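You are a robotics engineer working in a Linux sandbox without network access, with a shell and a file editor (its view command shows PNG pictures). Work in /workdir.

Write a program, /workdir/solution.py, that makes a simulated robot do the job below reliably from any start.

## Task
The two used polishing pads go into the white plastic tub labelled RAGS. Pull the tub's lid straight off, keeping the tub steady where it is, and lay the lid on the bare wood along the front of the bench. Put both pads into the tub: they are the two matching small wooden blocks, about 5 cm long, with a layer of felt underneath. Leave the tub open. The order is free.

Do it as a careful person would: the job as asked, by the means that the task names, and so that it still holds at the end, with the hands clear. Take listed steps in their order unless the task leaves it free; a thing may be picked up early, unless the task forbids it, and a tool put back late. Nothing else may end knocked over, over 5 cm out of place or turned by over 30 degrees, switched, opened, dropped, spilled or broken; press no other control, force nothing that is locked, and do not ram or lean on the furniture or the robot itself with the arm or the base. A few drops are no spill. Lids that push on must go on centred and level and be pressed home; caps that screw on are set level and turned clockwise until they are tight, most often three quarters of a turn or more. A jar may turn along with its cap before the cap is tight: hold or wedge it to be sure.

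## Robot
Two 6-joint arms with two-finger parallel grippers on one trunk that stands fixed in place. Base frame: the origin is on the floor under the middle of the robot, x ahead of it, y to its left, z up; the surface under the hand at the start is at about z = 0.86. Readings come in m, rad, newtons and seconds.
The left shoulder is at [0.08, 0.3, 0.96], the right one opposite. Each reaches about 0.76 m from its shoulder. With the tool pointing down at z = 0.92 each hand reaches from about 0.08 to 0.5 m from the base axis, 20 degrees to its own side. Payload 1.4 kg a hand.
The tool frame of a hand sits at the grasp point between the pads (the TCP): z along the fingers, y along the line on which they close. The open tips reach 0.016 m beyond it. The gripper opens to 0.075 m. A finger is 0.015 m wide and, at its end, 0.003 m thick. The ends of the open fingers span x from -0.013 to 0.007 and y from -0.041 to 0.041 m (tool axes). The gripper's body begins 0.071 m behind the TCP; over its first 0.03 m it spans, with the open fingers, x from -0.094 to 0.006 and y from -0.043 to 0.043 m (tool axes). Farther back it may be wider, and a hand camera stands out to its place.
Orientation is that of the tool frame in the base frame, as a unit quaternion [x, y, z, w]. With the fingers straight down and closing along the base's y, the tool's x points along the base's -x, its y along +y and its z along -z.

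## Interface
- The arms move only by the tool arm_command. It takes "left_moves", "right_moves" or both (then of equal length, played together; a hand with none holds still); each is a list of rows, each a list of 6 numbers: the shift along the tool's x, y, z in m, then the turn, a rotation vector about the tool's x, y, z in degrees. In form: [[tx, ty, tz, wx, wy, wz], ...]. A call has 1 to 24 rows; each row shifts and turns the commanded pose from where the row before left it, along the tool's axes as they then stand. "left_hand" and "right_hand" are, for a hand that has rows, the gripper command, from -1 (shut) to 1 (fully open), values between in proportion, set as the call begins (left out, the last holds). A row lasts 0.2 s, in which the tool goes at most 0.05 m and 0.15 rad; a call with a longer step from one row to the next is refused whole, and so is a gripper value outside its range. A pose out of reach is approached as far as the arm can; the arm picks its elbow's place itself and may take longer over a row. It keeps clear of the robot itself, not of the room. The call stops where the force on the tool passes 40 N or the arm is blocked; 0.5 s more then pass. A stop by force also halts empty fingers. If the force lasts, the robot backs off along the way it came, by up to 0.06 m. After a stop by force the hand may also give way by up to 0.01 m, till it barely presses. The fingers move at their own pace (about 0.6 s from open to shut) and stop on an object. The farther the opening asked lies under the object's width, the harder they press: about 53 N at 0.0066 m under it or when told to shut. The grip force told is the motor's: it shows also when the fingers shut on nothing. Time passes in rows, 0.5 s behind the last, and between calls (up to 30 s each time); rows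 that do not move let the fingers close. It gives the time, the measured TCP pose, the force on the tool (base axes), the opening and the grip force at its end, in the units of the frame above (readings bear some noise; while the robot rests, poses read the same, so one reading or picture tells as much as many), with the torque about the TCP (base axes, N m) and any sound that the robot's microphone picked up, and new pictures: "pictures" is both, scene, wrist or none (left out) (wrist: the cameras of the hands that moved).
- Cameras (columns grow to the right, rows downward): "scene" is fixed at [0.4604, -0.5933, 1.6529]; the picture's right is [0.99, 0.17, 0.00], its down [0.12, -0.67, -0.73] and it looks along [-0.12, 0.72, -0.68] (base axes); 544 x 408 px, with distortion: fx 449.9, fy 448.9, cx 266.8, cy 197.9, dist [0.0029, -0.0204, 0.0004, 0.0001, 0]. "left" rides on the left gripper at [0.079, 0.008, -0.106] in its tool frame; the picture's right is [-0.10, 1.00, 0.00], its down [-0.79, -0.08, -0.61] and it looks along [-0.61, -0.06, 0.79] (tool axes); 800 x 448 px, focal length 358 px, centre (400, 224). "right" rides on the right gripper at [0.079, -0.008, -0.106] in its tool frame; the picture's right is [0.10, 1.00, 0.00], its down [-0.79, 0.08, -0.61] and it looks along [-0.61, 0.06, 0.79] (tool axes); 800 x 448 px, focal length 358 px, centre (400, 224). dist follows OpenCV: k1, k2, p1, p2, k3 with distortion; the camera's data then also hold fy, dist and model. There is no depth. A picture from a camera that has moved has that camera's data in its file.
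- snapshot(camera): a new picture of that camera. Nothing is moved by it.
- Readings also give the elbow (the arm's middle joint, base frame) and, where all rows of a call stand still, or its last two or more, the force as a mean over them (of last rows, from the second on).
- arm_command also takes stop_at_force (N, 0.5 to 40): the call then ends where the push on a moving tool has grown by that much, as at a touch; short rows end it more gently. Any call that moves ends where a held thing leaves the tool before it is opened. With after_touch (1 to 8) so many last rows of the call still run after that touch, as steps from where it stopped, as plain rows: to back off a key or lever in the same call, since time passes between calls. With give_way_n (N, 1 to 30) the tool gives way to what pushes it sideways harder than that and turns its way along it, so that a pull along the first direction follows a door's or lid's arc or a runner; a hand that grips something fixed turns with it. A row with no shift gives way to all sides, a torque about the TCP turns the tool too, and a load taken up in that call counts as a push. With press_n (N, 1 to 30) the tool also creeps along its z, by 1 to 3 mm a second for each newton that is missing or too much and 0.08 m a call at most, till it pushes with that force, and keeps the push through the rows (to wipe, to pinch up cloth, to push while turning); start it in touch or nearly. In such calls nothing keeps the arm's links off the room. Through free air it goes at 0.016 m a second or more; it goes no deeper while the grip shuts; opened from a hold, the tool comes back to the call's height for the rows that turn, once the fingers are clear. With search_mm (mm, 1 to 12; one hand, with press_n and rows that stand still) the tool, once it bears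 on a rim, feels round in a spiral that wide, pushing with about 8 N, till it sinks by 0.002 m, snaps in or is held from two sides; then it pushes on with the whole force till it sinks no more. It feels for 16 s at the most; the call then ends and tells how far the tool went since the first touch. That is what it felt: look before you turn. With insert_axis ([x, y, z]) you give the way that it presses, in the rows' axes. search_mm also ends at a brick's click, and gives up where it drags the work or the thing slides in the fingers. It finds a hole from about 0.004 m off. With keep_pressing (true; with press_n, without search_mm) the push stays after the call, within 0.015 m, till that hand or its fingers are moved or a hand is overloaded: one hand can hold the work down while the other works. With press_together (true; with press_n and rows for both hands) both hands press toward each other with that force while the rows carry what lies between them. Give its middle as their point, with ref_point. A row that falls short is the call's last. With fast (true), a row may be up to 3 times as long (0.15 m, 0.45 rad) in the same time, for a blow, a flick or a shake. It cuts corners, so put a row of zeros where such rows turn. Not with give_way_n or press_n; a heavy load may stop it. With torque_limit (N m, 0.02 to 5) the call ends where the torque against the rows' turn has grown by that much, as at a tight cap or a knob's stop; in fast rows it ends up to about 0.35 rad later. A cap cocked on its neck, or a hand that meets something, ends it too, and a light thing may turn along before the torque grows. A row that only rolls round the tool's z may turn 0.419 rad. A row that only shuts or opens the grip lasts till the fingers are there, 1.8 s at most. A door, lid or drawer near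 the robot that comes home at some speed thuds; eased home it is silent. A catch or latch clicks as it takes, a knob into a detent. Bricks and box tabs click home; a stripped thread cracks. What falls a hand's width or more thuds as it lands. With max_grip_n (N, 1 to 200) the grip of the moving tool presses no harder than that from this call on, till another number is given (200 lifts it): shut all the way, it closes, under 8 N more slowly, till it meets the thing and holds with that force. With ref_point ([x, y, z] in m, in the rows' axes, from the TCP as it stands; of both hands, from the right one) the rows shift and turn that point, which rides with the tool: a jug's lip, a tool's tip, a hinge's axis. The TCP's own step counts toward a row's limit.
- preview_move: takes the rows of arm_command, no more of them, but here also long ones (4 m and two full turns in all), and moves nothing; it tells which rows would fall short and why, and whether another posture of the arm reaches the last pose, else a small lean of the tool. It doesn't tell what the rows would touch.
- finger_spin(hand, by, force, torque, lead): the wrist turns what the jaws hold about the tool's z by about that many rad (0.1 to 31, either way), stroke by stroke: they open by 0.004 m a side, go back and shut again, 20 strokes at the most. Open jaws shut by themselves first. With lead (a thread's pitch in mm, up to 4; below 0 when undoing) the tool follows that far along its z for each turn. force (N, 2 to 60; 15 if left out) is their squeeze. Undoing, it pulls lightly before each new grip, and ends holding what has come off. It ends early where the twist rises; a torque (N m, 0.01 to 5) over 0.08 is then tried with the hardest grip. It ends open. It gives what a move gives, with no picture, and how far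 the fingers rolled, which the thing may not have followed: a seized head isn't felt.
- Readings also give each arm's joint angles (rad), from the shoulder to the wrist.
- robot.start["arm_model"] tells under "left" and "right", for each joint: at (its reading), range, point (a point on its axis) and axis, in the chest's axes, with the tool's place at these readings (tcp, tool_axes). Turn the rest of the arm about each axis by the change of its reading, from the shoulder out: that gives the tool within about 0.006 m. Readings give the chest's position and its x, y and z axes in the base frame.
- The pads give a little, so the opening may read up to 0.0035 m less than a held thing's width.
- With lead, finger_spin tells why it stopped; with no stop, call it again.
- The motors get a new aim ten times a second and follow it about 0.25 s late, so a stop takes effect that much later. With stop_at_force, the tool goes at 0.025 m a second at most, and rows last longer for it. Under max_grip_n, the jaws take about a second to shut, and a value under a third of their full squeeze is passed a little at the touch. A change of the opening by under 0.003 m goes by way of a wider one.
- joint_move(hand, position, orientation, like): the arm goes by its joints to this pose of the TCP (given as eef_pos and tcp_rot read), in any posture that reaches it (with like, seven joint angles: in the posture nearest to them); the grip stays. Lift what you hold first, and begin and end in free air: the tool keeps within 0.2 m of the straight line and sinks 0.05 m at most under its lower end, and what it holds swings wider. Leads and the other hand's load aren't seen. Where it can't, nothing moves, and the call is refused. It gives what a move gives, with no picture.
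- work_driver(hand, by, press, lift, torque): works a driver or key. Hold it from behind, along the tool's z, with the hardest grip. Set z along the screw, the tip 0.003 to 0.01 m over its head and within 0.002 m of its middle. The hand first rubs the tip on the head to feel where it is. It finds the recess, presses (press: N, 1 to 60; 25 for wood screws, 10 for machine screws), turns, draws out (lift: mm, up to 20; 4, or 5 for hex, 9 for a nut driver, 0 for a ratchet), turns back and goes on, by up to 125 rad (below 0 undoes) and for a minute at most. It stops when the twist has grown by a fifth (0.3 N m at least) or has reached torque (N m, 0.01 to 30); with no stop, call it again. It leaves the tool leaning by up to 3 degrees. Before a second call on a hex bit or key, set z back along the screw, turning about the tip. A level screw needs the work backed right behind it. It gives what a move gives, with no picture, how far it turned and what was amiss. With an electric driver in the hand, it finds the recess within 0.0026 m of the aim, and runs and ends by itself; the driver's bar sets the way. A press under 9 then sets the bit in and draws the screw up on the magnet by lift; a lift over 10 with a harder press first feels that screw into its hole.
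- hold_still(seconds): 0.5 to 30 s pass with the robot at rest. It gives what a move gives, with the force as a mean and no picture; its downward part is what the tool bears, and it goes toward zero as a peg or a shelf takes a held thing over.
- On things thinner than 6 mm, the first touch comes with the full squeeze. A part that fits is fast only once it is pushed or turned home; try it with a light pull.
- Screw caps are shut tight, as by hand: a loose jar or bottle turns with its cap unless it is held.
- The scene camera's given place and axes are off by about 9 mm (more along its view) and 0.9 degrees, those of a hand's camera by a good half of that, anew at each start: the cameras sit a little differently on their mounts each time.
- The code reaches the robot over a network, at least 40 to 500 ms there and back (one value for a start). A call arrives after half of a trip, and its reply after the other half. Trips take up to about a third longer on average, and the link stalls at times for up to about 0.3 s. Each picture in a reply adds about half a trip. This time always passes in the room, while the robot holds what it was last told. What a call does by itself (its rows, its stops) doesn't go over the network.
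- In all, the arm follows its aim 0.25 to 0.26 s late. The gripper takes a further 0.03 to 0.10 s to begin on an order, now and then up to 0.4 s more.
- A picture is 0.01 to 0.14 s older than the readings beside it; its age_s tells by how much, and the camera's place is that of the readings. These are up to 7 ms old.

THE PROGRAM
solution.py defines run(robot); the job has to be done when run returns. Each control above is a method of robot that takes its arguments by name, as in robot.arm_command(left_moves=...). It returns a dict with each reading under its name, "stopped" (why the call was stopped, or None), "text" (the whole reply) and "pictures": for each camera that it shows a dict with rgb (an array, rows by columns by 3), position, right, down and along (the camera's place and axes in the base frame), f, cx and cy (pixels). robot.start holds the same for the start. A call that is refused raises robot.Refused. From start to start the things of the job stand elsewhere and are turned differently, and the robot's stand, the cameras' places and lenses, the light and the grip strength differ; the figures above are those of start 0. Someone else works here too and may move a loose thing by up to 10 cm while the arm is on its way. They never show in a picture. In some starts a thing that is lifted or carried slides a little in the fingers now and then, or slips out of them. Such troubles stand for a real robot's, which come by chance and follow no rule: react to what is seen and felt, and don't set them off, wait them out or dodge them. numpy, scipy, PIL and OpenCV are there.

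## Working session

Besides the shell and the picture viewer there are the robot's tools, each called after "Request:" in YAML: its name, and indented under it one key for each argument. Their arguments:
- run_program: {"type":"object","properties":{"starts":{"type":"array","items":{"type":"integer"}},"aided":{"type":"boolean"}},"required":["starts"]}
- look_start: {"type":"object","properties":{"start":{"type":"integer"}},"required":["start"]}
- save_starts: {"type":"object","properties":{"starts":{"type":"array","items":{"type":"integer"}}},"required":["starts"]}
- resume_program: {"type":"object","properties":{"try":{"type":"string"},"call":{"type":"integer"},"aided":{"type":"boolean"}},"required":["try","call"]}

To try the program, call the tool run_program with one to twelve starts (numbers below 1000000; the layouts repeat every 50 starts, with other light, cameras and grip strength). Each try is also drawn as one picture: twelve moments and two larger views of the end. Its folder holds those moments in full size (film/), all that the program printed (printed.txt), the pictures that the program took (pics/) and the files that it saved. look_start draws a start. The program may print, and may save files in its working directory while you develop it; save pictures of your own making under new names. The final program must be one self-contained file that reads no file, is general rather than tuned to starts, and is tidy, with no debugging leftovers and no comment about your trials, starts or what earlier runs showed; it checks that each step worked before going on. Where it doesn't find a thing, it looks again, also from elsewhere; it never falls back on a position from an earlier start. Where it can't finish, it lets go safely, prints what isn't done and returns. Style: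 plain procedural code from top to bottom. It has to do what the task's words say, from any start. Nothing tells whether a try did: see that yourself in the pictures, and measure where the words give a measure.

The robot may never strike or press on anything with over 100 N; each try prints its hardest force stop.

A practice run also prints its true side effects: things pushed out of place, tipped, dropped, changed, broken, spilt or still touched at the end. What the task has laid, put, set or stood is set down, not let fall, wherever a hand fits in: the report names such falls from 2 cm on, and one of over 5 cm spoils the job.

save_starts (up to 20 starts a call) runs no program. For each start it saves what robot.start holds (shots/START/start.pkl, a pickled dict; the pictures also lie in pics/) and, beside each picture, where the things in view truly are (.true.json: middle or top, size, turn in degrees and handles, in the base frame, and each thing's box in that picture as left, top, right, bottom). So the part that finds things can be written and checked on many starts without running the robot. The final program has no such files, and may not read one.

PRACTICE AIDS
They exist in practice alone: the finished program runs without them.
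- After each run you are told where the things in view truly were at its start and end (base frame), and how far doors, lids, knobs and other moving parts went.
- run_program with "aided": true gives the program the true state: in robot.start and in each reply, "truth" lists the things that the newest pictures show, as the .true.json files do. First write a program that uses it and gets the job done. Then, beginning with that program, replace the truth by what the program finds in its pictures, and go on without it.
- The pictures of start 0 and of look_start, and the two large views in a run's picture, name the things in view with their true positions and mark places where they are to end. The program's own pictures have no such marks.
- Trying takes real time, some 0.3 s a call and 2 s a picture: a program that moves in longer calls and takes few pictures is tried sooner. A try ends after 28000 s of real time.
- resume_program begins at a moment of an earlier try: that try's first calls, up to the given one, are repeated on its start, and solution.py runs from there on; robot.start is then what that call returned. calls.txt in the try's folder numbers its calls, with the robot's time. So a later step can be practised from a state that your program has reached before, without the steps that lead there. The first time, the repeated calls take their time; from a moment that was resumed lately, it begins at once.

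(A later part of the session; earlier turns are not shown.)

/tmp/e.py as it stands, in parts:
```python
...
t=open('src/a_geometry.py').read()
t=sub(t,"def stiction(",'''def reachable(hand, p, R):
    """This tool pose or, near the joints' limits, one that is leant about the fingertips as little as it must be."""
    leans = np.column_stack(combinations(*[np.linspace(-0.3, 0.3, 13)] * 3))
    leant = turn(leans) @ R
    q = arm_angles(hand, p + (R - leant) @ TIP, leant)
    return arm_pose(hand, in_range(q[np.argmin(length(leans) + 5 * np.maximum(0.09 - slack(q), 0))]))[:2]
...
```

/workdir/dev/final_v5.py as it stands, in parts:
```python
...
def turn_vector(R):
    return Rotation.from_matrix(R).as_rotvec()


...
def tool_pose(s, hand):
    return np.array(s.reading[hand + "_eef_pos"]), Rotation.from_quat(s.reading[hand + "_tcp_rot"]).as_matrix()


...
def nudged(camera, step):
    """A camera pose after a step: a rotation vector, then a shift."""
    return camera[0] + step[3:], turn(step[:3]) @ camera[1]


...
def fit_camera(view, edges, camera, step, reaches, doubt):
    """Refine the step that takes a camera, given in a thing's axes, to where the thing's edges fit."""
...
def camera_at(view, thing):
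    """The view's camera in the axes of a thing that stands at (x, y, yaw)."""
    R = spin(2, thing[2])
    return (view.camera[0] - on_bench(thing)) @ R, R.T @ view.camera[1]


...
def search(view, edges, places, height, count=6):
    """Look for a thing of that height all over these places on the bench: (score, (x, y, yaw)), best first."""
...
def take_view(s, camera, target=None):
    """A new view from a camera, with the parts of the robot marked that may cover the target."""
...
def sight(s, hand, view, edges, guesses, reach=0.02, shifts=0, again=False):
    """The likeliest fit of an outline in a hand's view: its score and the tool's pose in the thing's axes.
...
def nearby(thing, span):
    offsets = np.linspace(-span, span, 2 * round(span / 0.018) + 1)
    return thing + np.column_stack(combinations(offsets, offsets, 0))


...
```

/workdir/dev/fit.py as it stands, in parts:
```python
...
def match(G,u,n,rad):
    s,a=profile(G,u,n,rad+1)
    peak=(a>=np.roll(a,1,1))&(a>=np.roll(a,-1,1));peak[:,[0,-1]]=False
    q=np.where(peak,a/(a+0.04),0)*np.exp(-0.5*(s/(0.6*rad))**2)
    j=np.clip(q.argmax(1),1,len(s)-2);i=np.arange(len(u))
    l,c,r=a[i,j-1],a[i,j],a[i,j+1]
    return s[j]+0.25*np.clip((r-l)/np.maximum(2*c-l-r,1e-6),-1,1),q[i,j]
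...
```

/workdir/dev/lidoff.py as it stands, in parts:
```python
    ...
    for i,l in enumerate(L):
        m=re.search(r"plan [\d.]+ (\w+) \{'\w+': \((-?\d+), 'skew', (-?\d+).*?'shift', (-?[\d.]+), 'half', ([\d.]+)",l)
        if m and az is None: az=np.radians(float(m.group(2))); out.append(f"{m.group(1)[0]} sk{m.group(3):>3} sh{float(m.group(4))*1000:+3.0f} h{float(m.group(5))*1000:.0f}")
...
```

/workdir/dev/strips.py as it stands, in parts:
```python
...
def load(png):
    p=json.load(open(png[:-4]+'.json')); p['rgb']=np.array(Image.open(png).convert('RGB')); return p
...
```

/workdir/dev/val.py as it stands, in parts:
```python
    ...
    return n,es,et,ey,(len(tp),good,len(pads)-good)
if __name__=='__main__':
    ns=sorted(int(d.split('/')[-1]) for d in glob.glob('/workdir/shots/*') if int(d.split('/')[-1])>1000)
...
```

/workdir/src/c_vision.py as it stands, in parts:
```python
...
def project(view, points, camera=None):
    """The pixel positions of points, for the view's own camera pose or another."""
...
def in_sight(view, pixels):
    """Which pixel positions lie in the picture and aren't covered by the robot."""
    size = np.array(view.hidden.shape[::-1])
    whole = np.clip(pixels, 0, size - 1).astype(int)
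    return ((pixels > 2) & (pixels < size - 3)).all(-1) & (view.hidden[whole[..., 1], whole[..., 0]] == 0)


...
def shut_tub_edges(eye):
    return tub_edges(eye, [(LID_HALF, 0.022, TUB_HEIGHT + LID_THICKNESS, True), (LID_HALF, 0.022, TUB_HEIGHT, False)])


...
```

View /workdir/dev/m296b.png

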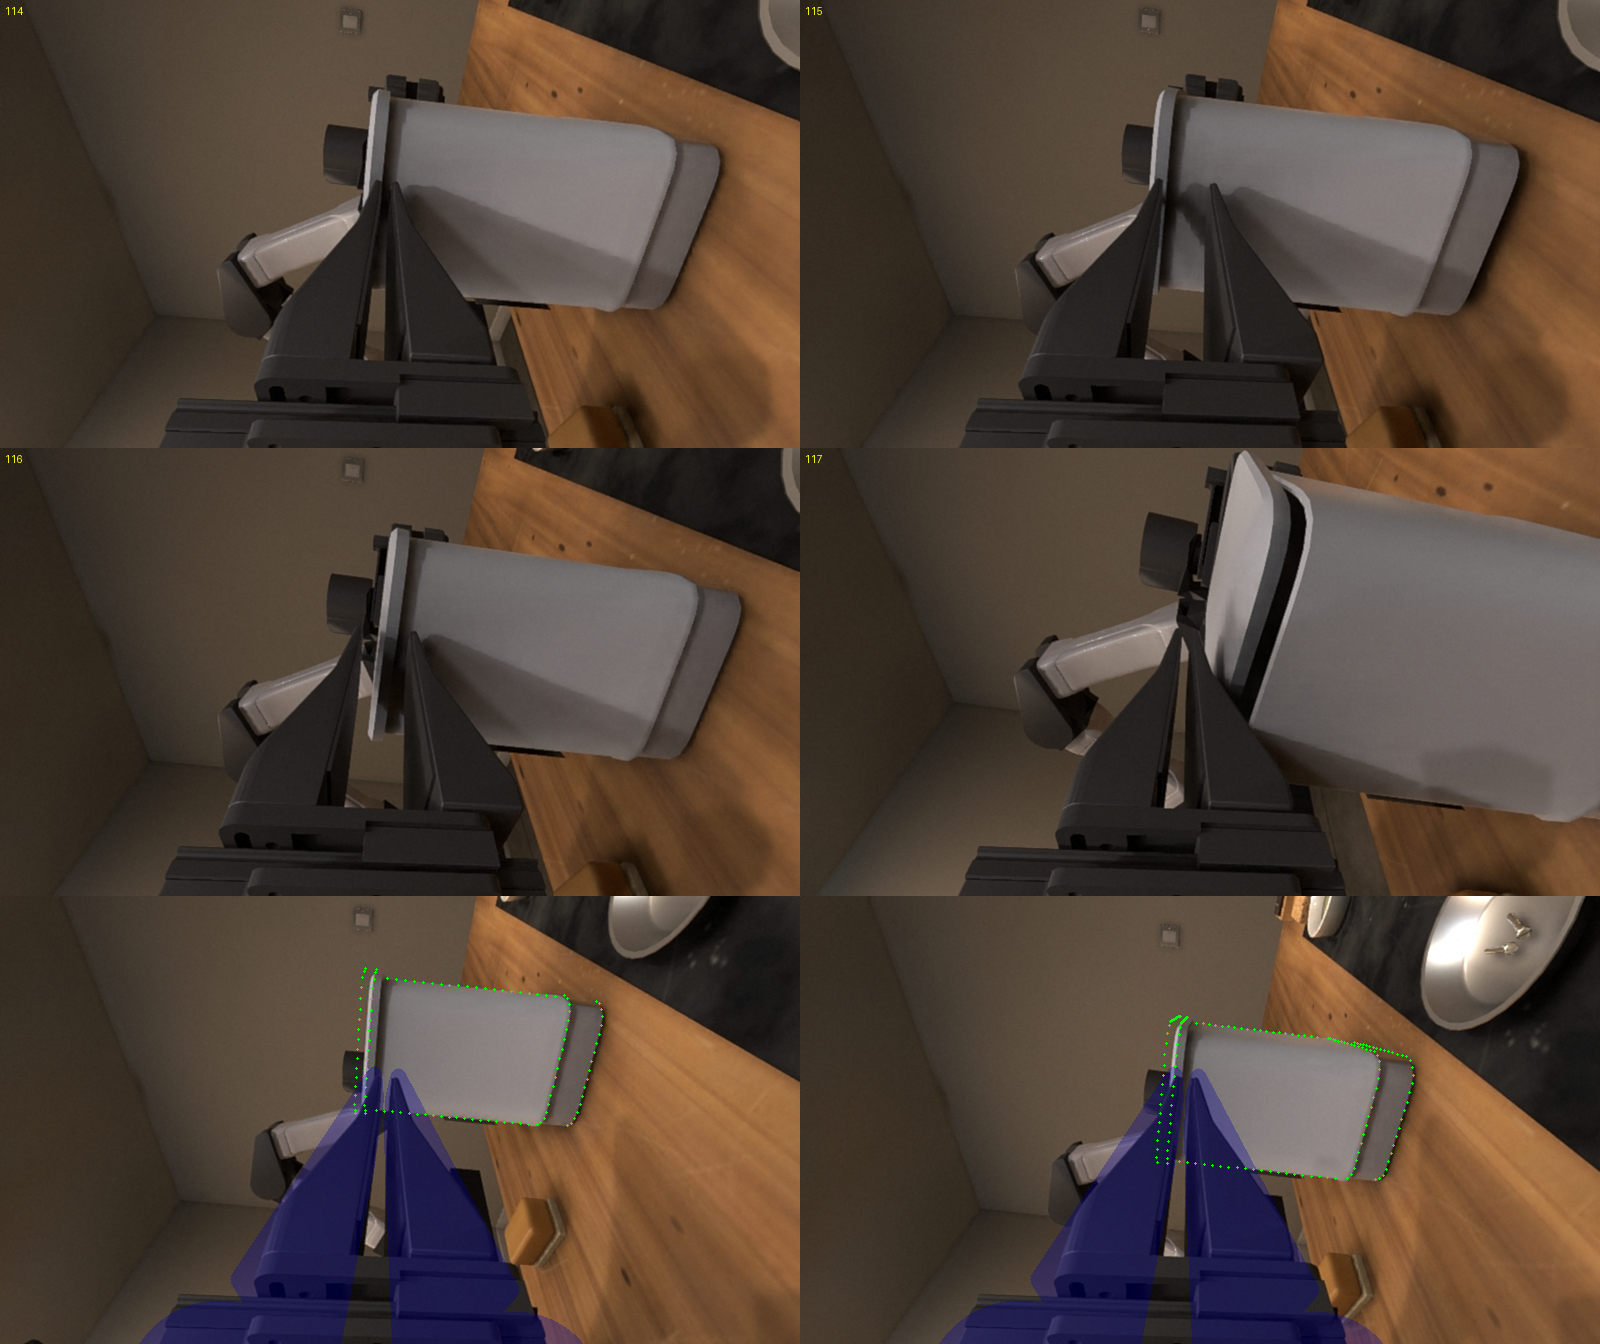

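```bash
cd /workdir && ls runs/*/v*.pkl | wc -l; ls -d runs/*/ | wc -l; nproc; cat dev/pops.py | head -40; sed -n '/^def rounded_loop/,/^def outline_scores/p' solution.py; python3 - <<'E'
import pickle,sys
sys.path.insert(0,'/workdir')
import solution
d=pickle.load(open('runs/113_start296/v05.pkl','rb'))
print(d.keys(), d['truth']['white tub lid'], d['truth']['white tub'], d['s'].keys())
E
```

```text
3462
358
2
import glob,re,os,sys,numpy as np
pat=sys.argv[1] if len(sys.argv)>1 else 'runs/0[4-7]*_start*'
rows=[]
for d in sorted(glob.glob(pat)):
    f=d+'/log.txt'
    if not os.path.exists(f): continue
    L=open(f).read().splitlines(); prev=None; n=0
    for i,l in enumerate(L):
        m=re.search(r'grip \w+ ([\d.]+) -> ([\d.]+) \S+ true tcp \[(.*)\]',l)
        if m:
            z=float(m.group(3).split()[2]); top=(z+float(m.group(2))/2+0.004-1.01)*1000
            if m.group(1)=='0.011': n+=1; prev=None
            if 'pop' in L[i-1] and '!' in L[i-1]:
                rows.append((d[5:],n,float(m.group(1)),round(top,1),None if prev is None else round(prev,1))); break
            prev=top
print(len(rows))
for w in sorted({r[2] for r in rows}):
    t=sorted(r[3] for r in rows if r[2]==w); p=sorted(r[4] for r in rows if r[2]==w and r[4] is not None)
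    print(w,len(t),'top at pop',t); print('     before',p)
print([r for r in rows if r[1]>1])
def rounded_loop(half, corner, height, counts=(14, 9, 5)):
    """Points and outward normals round a level rounded rectangle."""
    points, normals = [], []
    for side in range(4):
        a, b = np.subtract(half, corner)[:: 1 - 2 * (side % 2)]
        arc = heading((np.arange(counts[2]) + 0.5) / counts[2] * np.pi / 2)
        along = 1 - (2 * np.arange(counts[side % 2]) + 1) / counts[side % 2]
        out = np.vstack([arc, np.tile([0, 1, 0], (len(along), 1))])
        core = np.vstack([np.tile([a, b, height], (len(arc), 1)), np.outer(along, [a, 0, 0]) + [0, b, height]])
        points.append((core + corner * out) @ spin(2, side * np.pi / 2).T)
        normals.append(out @ spin(2, side * np.pi / 2).T)
    return np.vstack(points), np.vstack(normals)


def prism_edges(eye, loops, body, heights, counts=(14, 9, 5)):
    """Points and directions of the edges that an upright body shows to the eye.

    Each loop is (half sizes, corner radius, height, whether its far side shows from above).
    """
    edges = []
    for half, corner, height, on_top in loops:
        points, normals = rounded_loop(half, corner, height, counts)
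        shows = (((eye - points) * normals).sum(1) > 0.01) | (on_top and eye[2] > height + 0.012)
        edges.append(np.hstack([points, np.cross(UP, normals)])[shows])
    points = rounded_loop(*body, 0, (1, 1, 30))[0]
    bearing = wrap(np.arctan2(*(points - eye)[:, 1::-1].T) - np.arctan2(-eye[1], -eye[0]))
    for flank in (bearing.argmin(), bearing.argmax()):
        edges.append(np.r_[points[flank], UP] + np.outer(heights, [0, 0, 1, 0, 0, 0]))
    edges = np.vstack(edges)
    return edges[:, :3], edges[:, 3:]


def tub_edges(eye, top):
    foot = [((0.0646, 0.0462), 0.0178, 0.0232, False), ((0.0622, 0.0452), 0.018, 0, False)]
    return prism_edges(eye, top + foot, ((0.0628, 0.0452), 0.012), np.linspace(0.03, 0.142, 20))


def shut_tub_edges(eye):
    return tub_edges(eye, [(LID_HALF, 0.022, TUB_HEIGHT + LID_THICKNESS, True), (LID_HALF, 0.022, TUB_HEIGHT, False)])


def open_tub_edges(eye):
    return tub_edges(eye, [(TUB_HALF, 0.018, TUB_HEIGHT, True), (TUB_HALF - 0.003, 0.015, TUB_HEIGHT, True)])


def lid_edges(eye):
    return prism_edges(eye, [(LID_HALF, 0.022, LID_THICKNESS, True)], (LID_HALF, 0.022), [0.003])


def pad_edges(eye):
    half = PAD_SIZE[:2] / 2
    loops = [(half - 0.001, 0.003, PAD_SIZE[2] - 0.001, True), (half, 0.002, 0.005, False), (half, 0.002, 0, False)]
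    return prism_edges(eye, loops, (half, 0.003), np.linspace(0.007, 0.024, 5), (9, 6, 1))


def finger_edges(opening):
    """Points and directions along the fingers' outline as their own camera sees it, in tool axes."""
    corners = np.array([[-0.0306, 0, -0.021], [-0.0165, 0, 0.0011], [-0.0042, 0, 0.0148], [0.0076, 0, 0.0157],
                        [0.0079, 0.0021, 0.0129], [0.0079, 0.0068, -0.0132], [0.0079, 0.016, -0.0355]])
    points, directions = [], []
    for side in (-1, 1):
        outline = (corners + [0, opening / 2, 0]) * [1, side, 1]
        for a, b, count in zip(outline, outline[1:], (8, 6, 4, 2, 7, 8)):
            points.append(a + np.outer((np.arange(count) + 0.5) / count, b - a))
            directions.append(np.tile((b - a) / length(b - a), (count, 1)))
    return np.vstack(points), np.vstack(directions)


# ---------------------------------------------------------------- fitting outlines to pictures


def nudged(camera, step):
    """A camera pose after a step: a rotation vector, then a shift."""
    return camera[0] + step[3:], turn(step[:3]) @ camera[1]


def edge_pixels(view, points, directions, camera):
    """Where edges fall in the picture, and their normals there."""
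    pixels = project(view, points, camera)
    along = project(view, points + 0.001 * directions, camera) - pixels
    return pixels, along[..., ::-1] * [-1, 1] / (length(along)[..., None] + 1e-9)


def edge_strength(gx, gy, nx, ny):
    """From 0 to 1: how clear an edge the gradients show across the normal."""
    across = np.maximum(length(gx * nx + gy * ny) - length(gx * ny - gy * nx), 0)
    return across / (across + 0.04)


def edge_profiles(view, pixels, normals, reach):
    """Offsets along the normals, up to reach pixels either way, and the edge strengths there."""
    offsets = np.arange(-reach, reach + 0.1, 0.5)
    line = pixels[:, None] + offsets[:, None] * normals[:, None]
    return offsets, edge_strength(sample(view.gx, line), sample(view.gy, line), *normals.T[..., None, None])


def nearest_edges(view, pixels, normals, reach):
    """The offset along each normal to the likeliest edge, and how much it is worth."""
    offsets, strength = edge_profiles(view, pixels, normals, reach + 1)
    before, here, after = strength[:, :-2], strength[:, 1:-1], strength[:, 2:]
    worth = here * (here >= np.maximum(before, after)) * np.exp(-0.5 * (offsets[1:-1] / (0.6 * reach)) ** 2)
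    peaks = offsets[1:-1] + 0.25 * np.clip((after - before) / np.maximum(2 * here - before - after, 1e-6), -1, 1)
    best = np.arange(len(pixels)), worth.argmax(1)
    return peaks[best], worth[best]


def edge_jacobian(view, points, normals, camera):
    """How far edges move along their normals as the camera turns and shifts."""
    here = project(view, points, camera)
    return np.column_stack([((project(view, points, nudged(camera, 1e-5 * step)) - here) * normals).sum(1) / 1e-5
                            for step in np.eye(6)])


def fit_camera(view, edges, camera, step, reaches, doubt):
    """Refine the step that takes a camera, given in a thing's axes, to where the thing's edges fit."""
    stiffness = np.diag(np.repeat(4 / np.square(doubt), 3))
    for reach in reaches:
        moved = nudged(camera, step)
        points, directions = edges(moved[0])
        pixels, normals = edge_pixels(view, points, directions, moved)
        seen = in_sight(view, pixels)
        if seen.sum() < 20:
            return 0.0, step
        offsets, worth = nearest_edges(view, pixels[seen], normals[seen], reach)
        J = edge_jacobian(view, points[seen], normals[seen], moved)
        change = np.zeros(6)
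        for _ in range(4):
            weighted = J.T * worth / (1 + ((offsets - J @ change) / (0.35 * reach)) ** 2)
            change = np.linalg.solve(weighted @ J + stiffness, weighted @ offsets - stiffness @ step)
        step = step + change
    return (worth * np.exp(-0.5 * (offsets - J @ change) ** 2)).sum() / (seen.sum() + 8), step


def edge_maps(view, grain):
    """Blurred edge strengths for eight directions; what the robot hides counts as faintly likely."""
    maps = []
    for angle in np.arange(8) * np.pi / 8:
        strength = edge_strength(view.gx, view.gy, np.float32(np.cos(angle)), np.float32(np.sin(angle)))
        strength = cv2.GaussianBlur(cv2.dilate(strength, np.ones((grain // 2 * 2 + 1,) * 2)), (0, 0), grain / 2)
        maps.append(np.pad(np.where(view.hidden, 0.15, strength)[1:-1, 1:-1], 1, constant_values=0.15))
    return np.array(maps, np.float32)


def edge_votes(maps, pixels, normals):
    """The mean of the edge maps along outlines."""
    layers = np.round(np.arctan2(normals[..., 1], normals[..., 0]) * 8 / np.pi).astype(int) % 8
    pixels = np.clip(pixels + 0.5, 0, np.array(maps.shape[:0:-1]) - 1).astype(int)
    return maps[layers, pixels[..., 1], pixels[..., 0]].mean(-1)


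def rough_fits(view, maps, edges, camera, reach, grain, rolls, shifts):
    """Try an outline all round its expected place, rolled and at other distances: (score, step) pairs."""
    points, directions = edges(camera[0])
    gaze = points.mean(0) - camera[0]
    angles = np.arange(-reach / length(gaze), reach / length(gaze), grain / view.focal[0])
    gaze /= length(gaze)
    sideways = np.cross(gaze, camera[1][:, 1])
    pans = np.array([sideways, np.cross(gaze, sideways)]) / length(sideways)
    grid = np.column_stack(combinations(angles, angles))
    fits = []
    for roll, shift in zip(*combinations(rolls, shifts)):
        step = np.r_[gaze * roll, gaze * shift]
        pixels, normals = edge_pixels(view, points, directions, nudged(camera, step))
        slopes = [(project(view, points, nudged(camera, step + np.r_[0.01 * pan, 0, 0, 0])) - pixels) / 0.01
                  for pan in pans]
        scores = edge_votes(maps, pixels + np.tensordot(grid, slopes, 1), normals)
        fits += [(scores[i], step + np.r_[grid[i] @ pans, 0, 0, 0]) for i in np.argsort(-scores)[:2]]
    return fits


def camera_at(view, thing):
    """The view's camera in the axes of a thing that stands at (x, y, yaw)."""
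    R = spin(2, thing[2])
    return (view.camera[0] - on_bench(thing)) @ R, R.T @ view.camera[1]


def standing_place(view, camera, height):
    """The (x, y, yaw) of a thing, from the camera in its axes: where its middle's ray meets that height."""
    R = view.camera[1] @ camera[1].T
    ray = R @ (height * UP - camera[0])
    middle = view.camera[0] + ray * (BENCH + height - view.camera[0][2]) / ray[2]
    return np.r_[middle[:2], np.arctan2(R[1, 0] - R[0, 1], R[0, 0] + R[1, 1])]


def outline_scores(view, maps, edges, places, yaw):
dict_keys(['pic', 'camera', 'target', 's', 'truth', 'snap', 'stage']) {'name': 'white tub lid', 'centre': [0.558, 0.157, 1.014], 'size': [0.136, 0.1, 0.007], 'yaw': -74.0, 'tilt': 0, 'foot_top_z': [1.01, 1.017]} {'name': 'white tub', 'centre': [0.558, 0.157, 0.935], 'size': [0.128, 0.094, 0.15], 'yaw': -74.0, 'tilt': 0, 'foot_top_z': [0.86, 1.01]} dict_keys(['adrift', 'held', 'rival_fits', 'scene_shift', 'strip', 'tub', 'spent', 'lid', 'lid_grip', 'lid_loose', 'lid_off', 'pads', 'misses', 'stowed', 'aim', 'error', 'sag', 'load', 'mount', 'reading'])
```

```bash
cd /workdir && python3 - <<'E'
import pickle,sys,glob,collections
sys.path.insert(0,'/workdir')
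import solution
d=pickle.load(open('runs/113_start296/v05.pkl','rb'))
print([t for t in d['snap']['truth'] if 'tub' in t['name']])
print(d['snap'].keys(), d['stage'], d['target'])
c=collections.Counter()
for f in sorted(glob.glob('runs/*/log.txt')):
    L=open(f).read()
    c[f.split('/')[1][:3]]+= L.count('sight left shut_tub')+L.count('sight right shut_tub')
print(c)
E
sed -n '/^def find_mount/,/^def sight(/p' solution.py; sed -n '/^def hide_robot/,/^def hide_tub/p' solution.py; ls runs/113_start296/pics | head -30
```

```text
[{'name': 'white tub', 'centre': [0.558, 0.157, 0.935], 'size': [0.128, 0.094, 0.15], 'yaw': -74.0, 'tilt': 0, 'foot_top_z': [0.86, 1.01]}, {'name': 'white tub lid', 'centre': [0.558, 0.157, 1.014], 'size': [0.136, 0.1, 0.007], 'yaw': -74.0, 'tilt': 0, 'foot_top_z': [1.01, 1.017]}]
dict_keys(['stopped', 'text', 'taken', 'truth']) brace_tub [0.55805478 0.15357614 1.01      ]
Counter({'085': 98, '065': 76, '038': 71, '063': 56, '077': 50, '029': 47, '050': 47, '098': 44, '076': 40, '086': 40, '045': 39, '052': 38, '049': 35, '043': 33, '057': 32, '066': 32, '110': 31, '079': 30, '101': 30, '102': 30, '087': 26, '074': 25, '088': 25, '100': 25, '027': 24, '090': 21, '034': 20, '093': 20, '099': 20, '056': 15, '113': 15, '046': 13, '028': 12, '055': 12, '061': 10, '073': 9, '033': 8, '041': 6, '051': 6, '058': 6, '026': 5, '037': 5, '042': 5, '044': 5, '048': 5, '054': 5, '059': 5, '060': 5, '062': 5, '064': 5, '068': 5, '072': 5, '075': 5, '035': 0, '036': 0, '089': 0})
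def find_mount(s, hand):
    """The pose of a hand's camera in tool axes, from where it sees its own fingers."""
    view = make_view(s.robot.start["pictures"][hand])
    p, R = tool_pose(s, hand)
    camera = (view.camera[0] - p) @ R, R.T @ view.camera[1]
    points, directions = finger_edges(opening_of(s, hand))
    pixels, normals = edge_pixels(view, points, directions, camera)
    strength = cv2.GaussianBlur(edge_profiles(view, pixels, normals, 50)[1], (9, 1), 2)
    shifts = np.column_stack(combinations(*[np.linspace(-0.015, 0.015, 41)] * 3))
    offsets = shifts @ edge_jacobian(view, points, normals, camera)[:, 3:].T
    columns = np.clip(np.round(2 * (offsets + 50)), 0, strength.shape[1] - 1).astype(int)
    step = np.r_[0, 0, 0, shifts[strength[np.arange(len(points)), columns].mean(1).argmax()]]
    step = fit_camera(view, lambda eye: (points, directions), camera, step, (4, 3, 2, 2), (0.028, 0.02))[1]
    return nudged(camera, step)


def hand_camera(s, hand, p, R):
    return p + R @ s.mount[hand][0], R @ s.mount[hand][1]


def take_view(s, camera, target=None):
    """A new view from a camera, with the parts of the robot marked that may cover the target."""
    view = make_view(listen(s, s.robot.snapshot(camera=camera))["pictures"][camera])
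    if camera in SIDE:
        view.camera = hand_camera(s, camera, *tool_pose(s, camera))
    else:
        view.camera = view.camera[0] + s.scene_shift, view.camera[1]
    hide_robot(s, view, camera, 2 if target is None else (target - view.camera[0]) @ view.camera[1][:, 2])
    if camera in SIDE:
        view.camera = hand_camera(s, camera, *true_pose(s, camera))
    return view


def sight(s, hand, view, edges, guesses, reach=0.02, shifts=0, again=False):
def hide_robot(s, view, own_hand, depth):
    """Mark the pixels that are covered by parts of the robot nearer to the camera than depth."""
    t, R = view.camera
    for hand in SIDE:
        centres, radii = arm_spheres(hand, posture(s, hand), opening_of(s, hand), s.load[hand])
        distances = (centres - t) @ R[:, 2]
        pixels = np.clip(project(view, centres), -4000, 4000).astype(np.int32)
        doubt = 0.003 if hand == own_hand else 0.015
        if hand == own_hand or 0.05 < distances[0] < depth:
            for finger in (pixels[0:FINGER_POINTS:2], pixels[1:FINGER_POINTS:2]):
                hull = cv2.convexHull(finger.copy())
                cv2.fillConvexPoly(view.hidden, hull, 1)
                cv2.polylines(view.hidden, [hull], True, 1, int(2 * doubt * view.focal[0] / distances[0]))
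        for pixel, radius, distance in zip(pixels, radii, distances):
            if radius and radius + 0.02 < distance < depth:
                cv2.circle(view.hidden, pixel.tolist(), int((radius + doubt) * view.focal[0] / distance), 1, -1)


def hide_tub(view, tub):
000_left.json
000_left.png
000_right.json
000_right.png
000_scene.json
000_scene.png
001_scene.json
001_scene.png
006_scene.json
006_scene.png
008_right.json
008_right.png
014_left.json
014_left.png
015_right.json
015_right.png
019_left.json
019_left.png
020_right.json
020_right.png
021_scene.json
021_scene.png
033_scene.json
033_scene.png
052_scene.json
052_scene.png
060_right.json
060_right.png
063_scene.json
063_scene.png
```

```bash
cd /workdir && cat > dev/hfit.py <<'E'
import pickle,sys,glob,re,time,os
import numpy as np, cv2
sys.path.insert(0,'/workdir/dev')
import final_v5 as S
from types import SimpleNamespace
def load(f):
    d=pickle.load(open(f,'rb'))
    s=SimpleNamespace(**d['s']); hand=d['camera']
    s.robot=SimpleNamespace(snapshot=lambda camera: {'pictures':{camera:d['pic']}})
    return d,s,hand
def listing(pat):
    out=[]
    for lf in sorted(glob.glob(pat+'/log.txt')):
        d=os.path.dirname(lf); n={'left':0,'right':0}; stage=None; priser=None
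        for l in open(lf):
            m=re.match(r'\[\d+ t=\d+\] (\w+)',l)
            if m: stage=m.group(1); n={'left':0,'right':0} if stage=='brace_tub' else n
            m=re.search(r'plan [\d.]+ (\w+)',l)
            if m: priser=m.group(1)
            m=re.search(r'v(\d+) sight (\w+) shut_tub_edges',l)
            if m and stage=='brace_tub':
                n[m.group(2)]+=1
                out.append((f'{d}/v{m.group(1)}.pkl',m.group(2),n[m.group(2)],m.group(2)==priser))
    return out
def dz(s,hand,cam):
    eye,axes=s.mount[hand]; t,R=cam
    return ((t-R@axes.T@eye)[2]+S.BENCH-S.tool_pose(s,hand)[0][2])*1000
def dense(s,hand,view,edges,camera,step):
    fits=[]
    best=S.nudged(camera,step)
    for scale in (-0.08,-0.04,0,0.04,0.08):
        for anchor in (0,0.157):
            near=best[0]*[1,1,0]; near=near/np.linalg.norm(near)*0.05+[0,0,anchor]
            st=step+np.r_[0,0,0,scale*(best[0]-near)]
            sc,st=S.fit_camera(view,edges,camera,st,(4,3,3,2,2),(0.07,0.025))
            fits.append((sc,S.nudged(camera,st)))
            if scale==0: break
    return fits
if __name__=='__main__':
    rows=[]
    L=[x for p in sys.argv[2:] for x in listing(p) if x[2]==2]
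    print(len(L),flush=True)
    for f,hand,k,priser in L:
        try: d,s,hand=load(f)
        except Exception as e: print('skip',f,e); continue
        view=S.take_view(s,hand,d['target'])
        try: score,rel=S.sight(s,hand,view,S.shut_tub_edges,S.nearby(s.tub,0.018),0.028,again=hand in s.rival_fits)
        except Exception as e: print('skip',f,repr(e)); continue
        cam=rel[0]+rel[1]@s.mount[hand][0], rel[1]@s.mount[hand][1]
        c0=S.camera_at(view,s.tub)
        step=np.r_[S.turn_vector(cam[1]@c0[1].T),cam[0]-c0[0]]
        fits=dense(s,hand,view,S.shut_tub_edges,c0,step)
        b=max(fits,key=lambda x:x[0])
        rows.append((f,hand,priser,score,cam,fits))
        flag='<<<' if abs(dz(s,hand,b[1])-dz(s,hand,cam))>2.5 else ''
        print(f[5:],hand,'P' if priser else '-',f'{score:.2f} dz {dz(s,hand,cam):.1f} | best {b[0]:.2f} dz {dz(s,hand,b[1]):.1f} shift {np.round((b[1][0]-cam[0])*1000)}',flag,flush=True)
    pickle.dump(rows,open(sys.argv[1],'wb'))
E
OMP_NUM_THREADS=1 python3 dev/hfit.py dev/h0.pkl 'runs/113_*' 'runs/110_*'
```

```text
18
113_start246/v06.pkl left - 0.64 dz -2.2 | best 0.63 dz -2.2 shift [-0.  0.  0.] 
113_start246/v07.pkl right P 0.53 dz 8.4 | best 0.52 dz 8.1 shift [-1. -1. -1.] 
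113_start296/v06.pkl left - 0.65 dz -3.2 | best 0.65 dz -3.2 shift [ 0. -0.  0.] 
113_start296/v07.pkl right P 0.46 dz 7.8 | best 0.48 dz 11.5 shift [-6. -8.  3.] <<<
113_start46/v06.pkl left - 0.65 dz -2.4 | best 0.65 dz -2.4 shift [ 0. -0.  0.] 
113_start46/v07.pkl right P 0.71 dz 7.4 | best 0.71 dz 7.4 shift [ 0.  0. -0.] 
110_start12/v06.pkl left - 0.45 dz -5.4 | best 0.45 dz -5.4 shift [-0. -0. -0.] 
110_start12/v07.pkl right P 0.54 dz -0.7 | best 0.54 dz -0.6 shift [ 1. -1.  0.] 
110_start215/v06.pkl left - 0.62 dz -1.8 | best 0.62 dz -1.8 shift [ 0. -0. -0.] 
110_start215/v07.pkl right P 0.53 dz 7.5 | best 0.55 dz 8.1 shift [ 2. -1.  1.] 
110_start256/v06.pkl left P 0.53 dz 0.7 | best 0.54 dz 0.7 shift [-0.  0.  0.] 
110_start256/v07.pkl right - 0.67 dz 2.0 | best 0.66 dz 1.9 shift [ 0. -0. -0.] 
110_start258/v06.pkl left P 0.40 dz -9.6 | best 0.40 dz -9.8 shift [ 1.  1. -0.] 
110_start258/v07.pkl right - 0.63 dz 1.7 | best 0.63 dz 1.7 shift [-0.  0. -0.] 
110_start271/v07.pkl left P 0.45 dz -9.4 | best 0.46 dz -9.2 shift [-1. -1.  0.] 
110_start271/v08.pkl right - 0.57 dz 2.3 | best 0.57 dz 2.3 shift [ 0. -0.  0.] 
110_start3/v06.pkl left P 0.61 dz -18.0 | best 0.61 dz -17.9 shift [ 0. -0.  0.] 
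110_start3/v07.pkl right - 0.66 dz 6.2 | best 0.65 dz 6.1 shift [-1. -1. -0.] 
```

```bash
cd /workdir && cat > dev/hshow.py <<'E'
import sys,pickle
sys.path.insert(0,'/workdir/dev')
from hfit import *
from PIL import Image, ImageDraw
def tile(f,cam,txt,Z=3,box=None):
    d,s,hand=load(f); view=S.take_view(s,hand,d['target'])
    px=S.project(view,S.shut_tub_edges(cam[0])[0],cam)
    if box is None:
        lo=np.clip(px.min(0)-20,0,None).astype(int); hi=np.minimum(px.max(0)+20,[800,448]).astype(int); box=(*lo,*hi)
    im=Image.fromarray(d['pic']['rgb']).crop(box); Z=min(900/im.width,600/im.height)
    im=im.resize((int(im.width*Z),int(im.height*Z)),Image.BICUBIC); dr=ImageDraw.Draw(im)
    for u,ok in zip(px,S.in_sight(view,px)):
        x,y=(u+0.5-box[:2])*Z; dr.ellipse([x-1.5,y-1.5,x+1.5,y+1.5],fill=(0,255,0) if ok else (255,0,0))
    dr.text((5,5),txt,fill=(255,255,0))
    return im,box
if __name__=='__main__':
    rows=pickle.load(open(sys.argv[1],'rb'))
    sel=[r for r in rows if any(k in r[0] for k in sys.argv[2:])]
    m=Image.new('RGB',(1800,600*len(sel)))
    for i,(f,hand,pr,score,cam,fits) in enumerate(sel):
        d,s,hand=load(f)
        b=max(fits,key=lambda x:x[0])
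        a,box=tile(f,cam,f'{f} {score:.2f} dz {dz(s,hand,cam):.1f}'); m.paste(a,(0,600*i))
        a,box=tile(f,b[1],f'best {b[0]:.2f} dz {dz(s,hand,b[1]):.1f}',box=box); m.paste(a,(900,600*i))
    m.save('dev/hshow.png')
E
python3 dev/hshow.py dev/h0.pkl 113_start296/v07 113_start246/v07 113_start46/v07
```

```text
(no output)
```

View /workdir/dev/hshow.png

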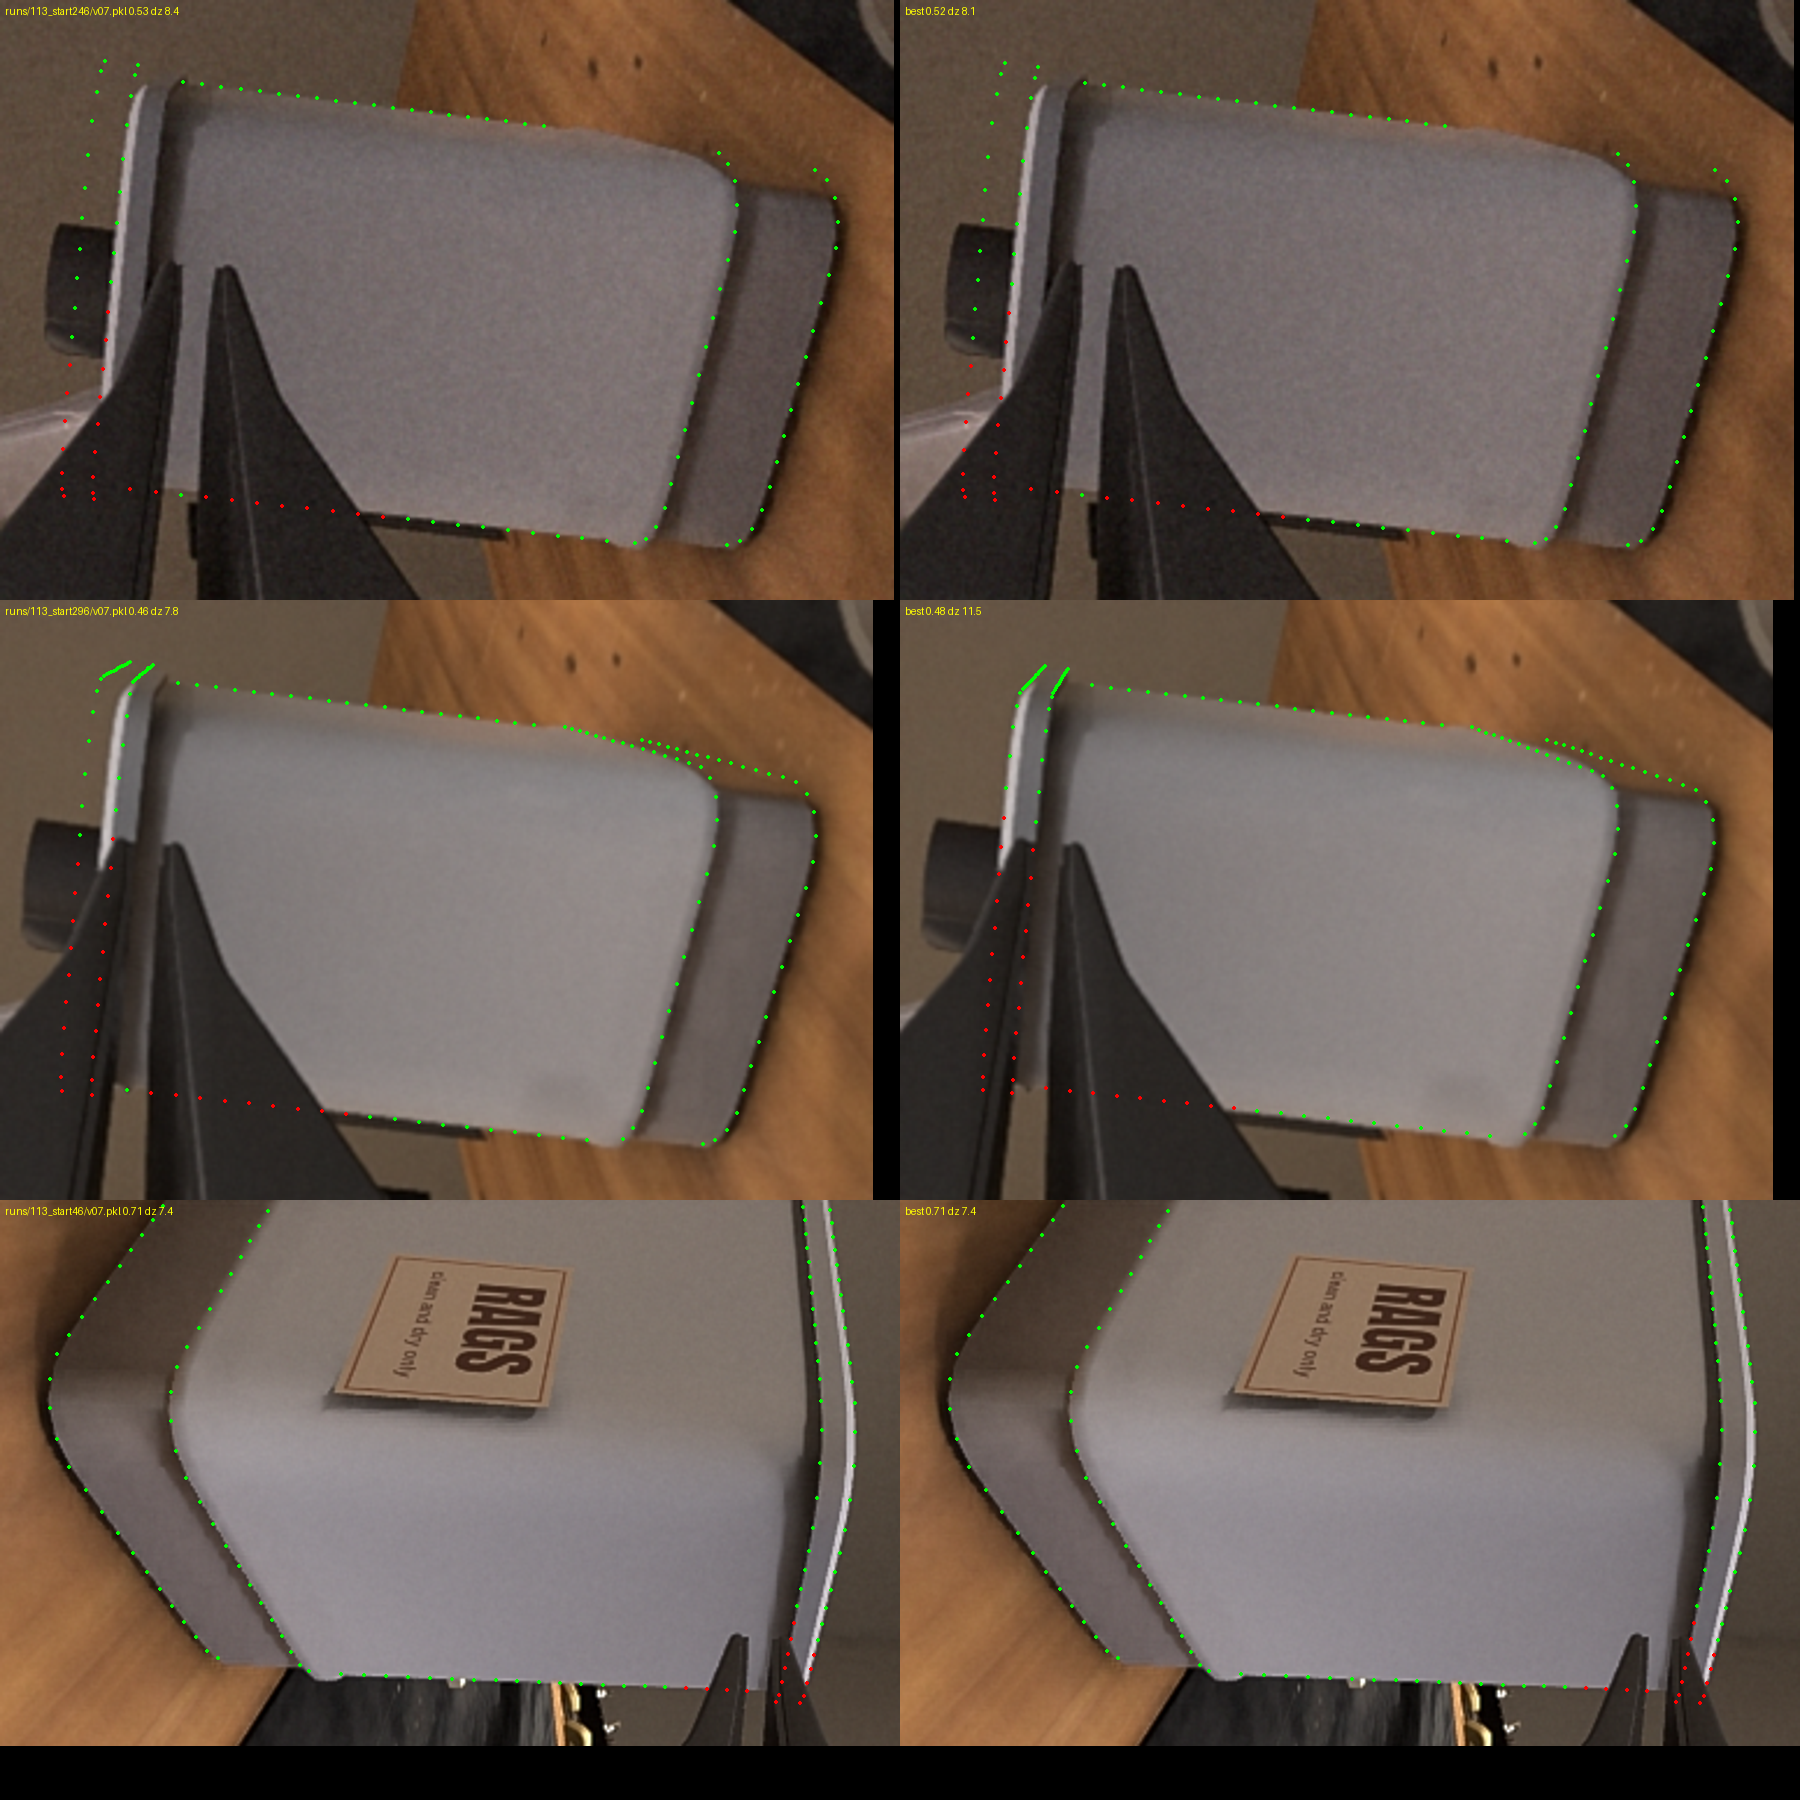

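```bash
cd /workdir && (OMP_NUM_THREADS=1 python3 dev/hfit.py dev/h1.pkl 'runs/07[4-9]_*' 'runs/08[5-6]_*' > dev/h1.txt 2>&1 &) ; OMP_NUM_THREADS=1 python3 dev/hfit.py dev/h2.pkl 'runs/08[7-9]_*' 'runs/09*' 'runs/10*' 'runs/06[3-6]_*' > dev/h2.txt 2>&1; sleep 20; head -1 dev/h1.txt dev/h2.txt; wc -l dev/h1.txt dev/h2.txt; grep -c skip dev/h1.txt dev/h2.txt; grep "<<<" dev/h1.txt dev/h2.txt
```

```text
==> dev/h1.txt <==
100

==> dev/h2.txt <==
150
  101 dev/h1.txt
  151 dev/h2.txt
  252 total
dev/h1.txt:0
dev/h2.txt:56
dev/h1.txt:076_start108/v06.pkl left - 0.47 dz 3.8 | best 0.48 dz -2.9 shift [-2. -9. -6.] <<<
dev/h1.txt:076_start65/v07.pkl right P 0.43 dz 8.7 | best 0.45 dz 1.5 shift [-10.  -6.  -9.] <<<
dev/h1.txt:085_start144/v06.pkl left P 0.46 dz 5.3 | best 0.47 dz 9.5 shift [-2.  7.  5.] <<<
dev/h1.txt:085_start21/v25.pkl right - 0.51 dz 6.8 | best 0.54 dz 0.2 shift [10.  5. -3.] <<<
dev/h1.txt:085_start9/v06.pkl left - 0.45 dz -6.5 | best 0.54 dz -14.1 shift [-3. -4. -8.] <<<
dev/h2.txt:087_start9/v07.pkl left - 0.44 dz -6.3 | best 0.55 dz -13.9 shift [-3. -5. -8.] <<<
dev/h2.txt:093_start226/v07.pkl right P 0.52 dz -8.9 | best 0.54 dz -12.3 shift [-9.  3. -8.] <<<
dev/h2.txt:098_start21/v06.pkl left P 0.49 dz -7.5 | best 0.52 dz -10.2 shift [ 3.  8. -5.] <<<
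dev/h2.txt:098_start217/v06.pkl left - 0.51 dz -5.8 | best 0.55 dz -0.3 shift [ 3. -6.  6.] <<<
dev/h2.txt:098_start226/v07.pkl right P 0.52 dz -8.0 | best 0.53 dz -11.4 shift [-8.  2. -7.] <<<
dev/h2.txt:100_start217/v06.pkl left - 0.52 dz -5.8 | best 0.55 dz -0.4 shift [ 3. -6.  6.] <<<
dev/h2.txt:100_start226/v07.pkl right P 0.54 dz -6.2 | best 0.54 dz -11.5 shift [-10.   1. -11.] <<<
dev/h2.txt:101_start217/v06.pkl left - 0.55 dz -6.0 | best 0.56 dz -0.3 shift [ 4. -4.  7.] <<<
dev/h2.txt:102_start217/v06.pkl left - 0.54 dz -5.9 | best 0.57 dz -0.4 shift [ 3. -5.  6.] <<<
```

```bash
cd /workdir && python3 - <<'E'
import pickle
a=pickle.load(open('dev/h0.pkl','rb'))+pickle.load(open('dev/h1.pkl','rb'))+pickle.load(open('dev/h2.pkl','rb'))
pickle.dump(a,open('dev/hall.pkl','wb')); print(len(a))
E
grep skip dev/h2.txt | head -2
sed -i "s/    m.save('dev\/hshow.png')/    m.resize((m.width*2\/\/3,m.height*2\/\/3),Image.LANCZOS).save('dev\/hshow.png')/" dev/hshow.py
python3 dev/hshow.py dev/hall.pkl 076_start65/v07 085_start144/v06 093_start226/v07 098_start21/v06 
```

```text
212
skip runs/063_start55/v06.pkl AttributeError("'types.SimpleNamespace' object has no attribute 'rival_fits'")
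skip runs/063_start55/v07.pkl AttributeError("'types.SimpleNamespace' object has no attribute 'rival_fits'")
```

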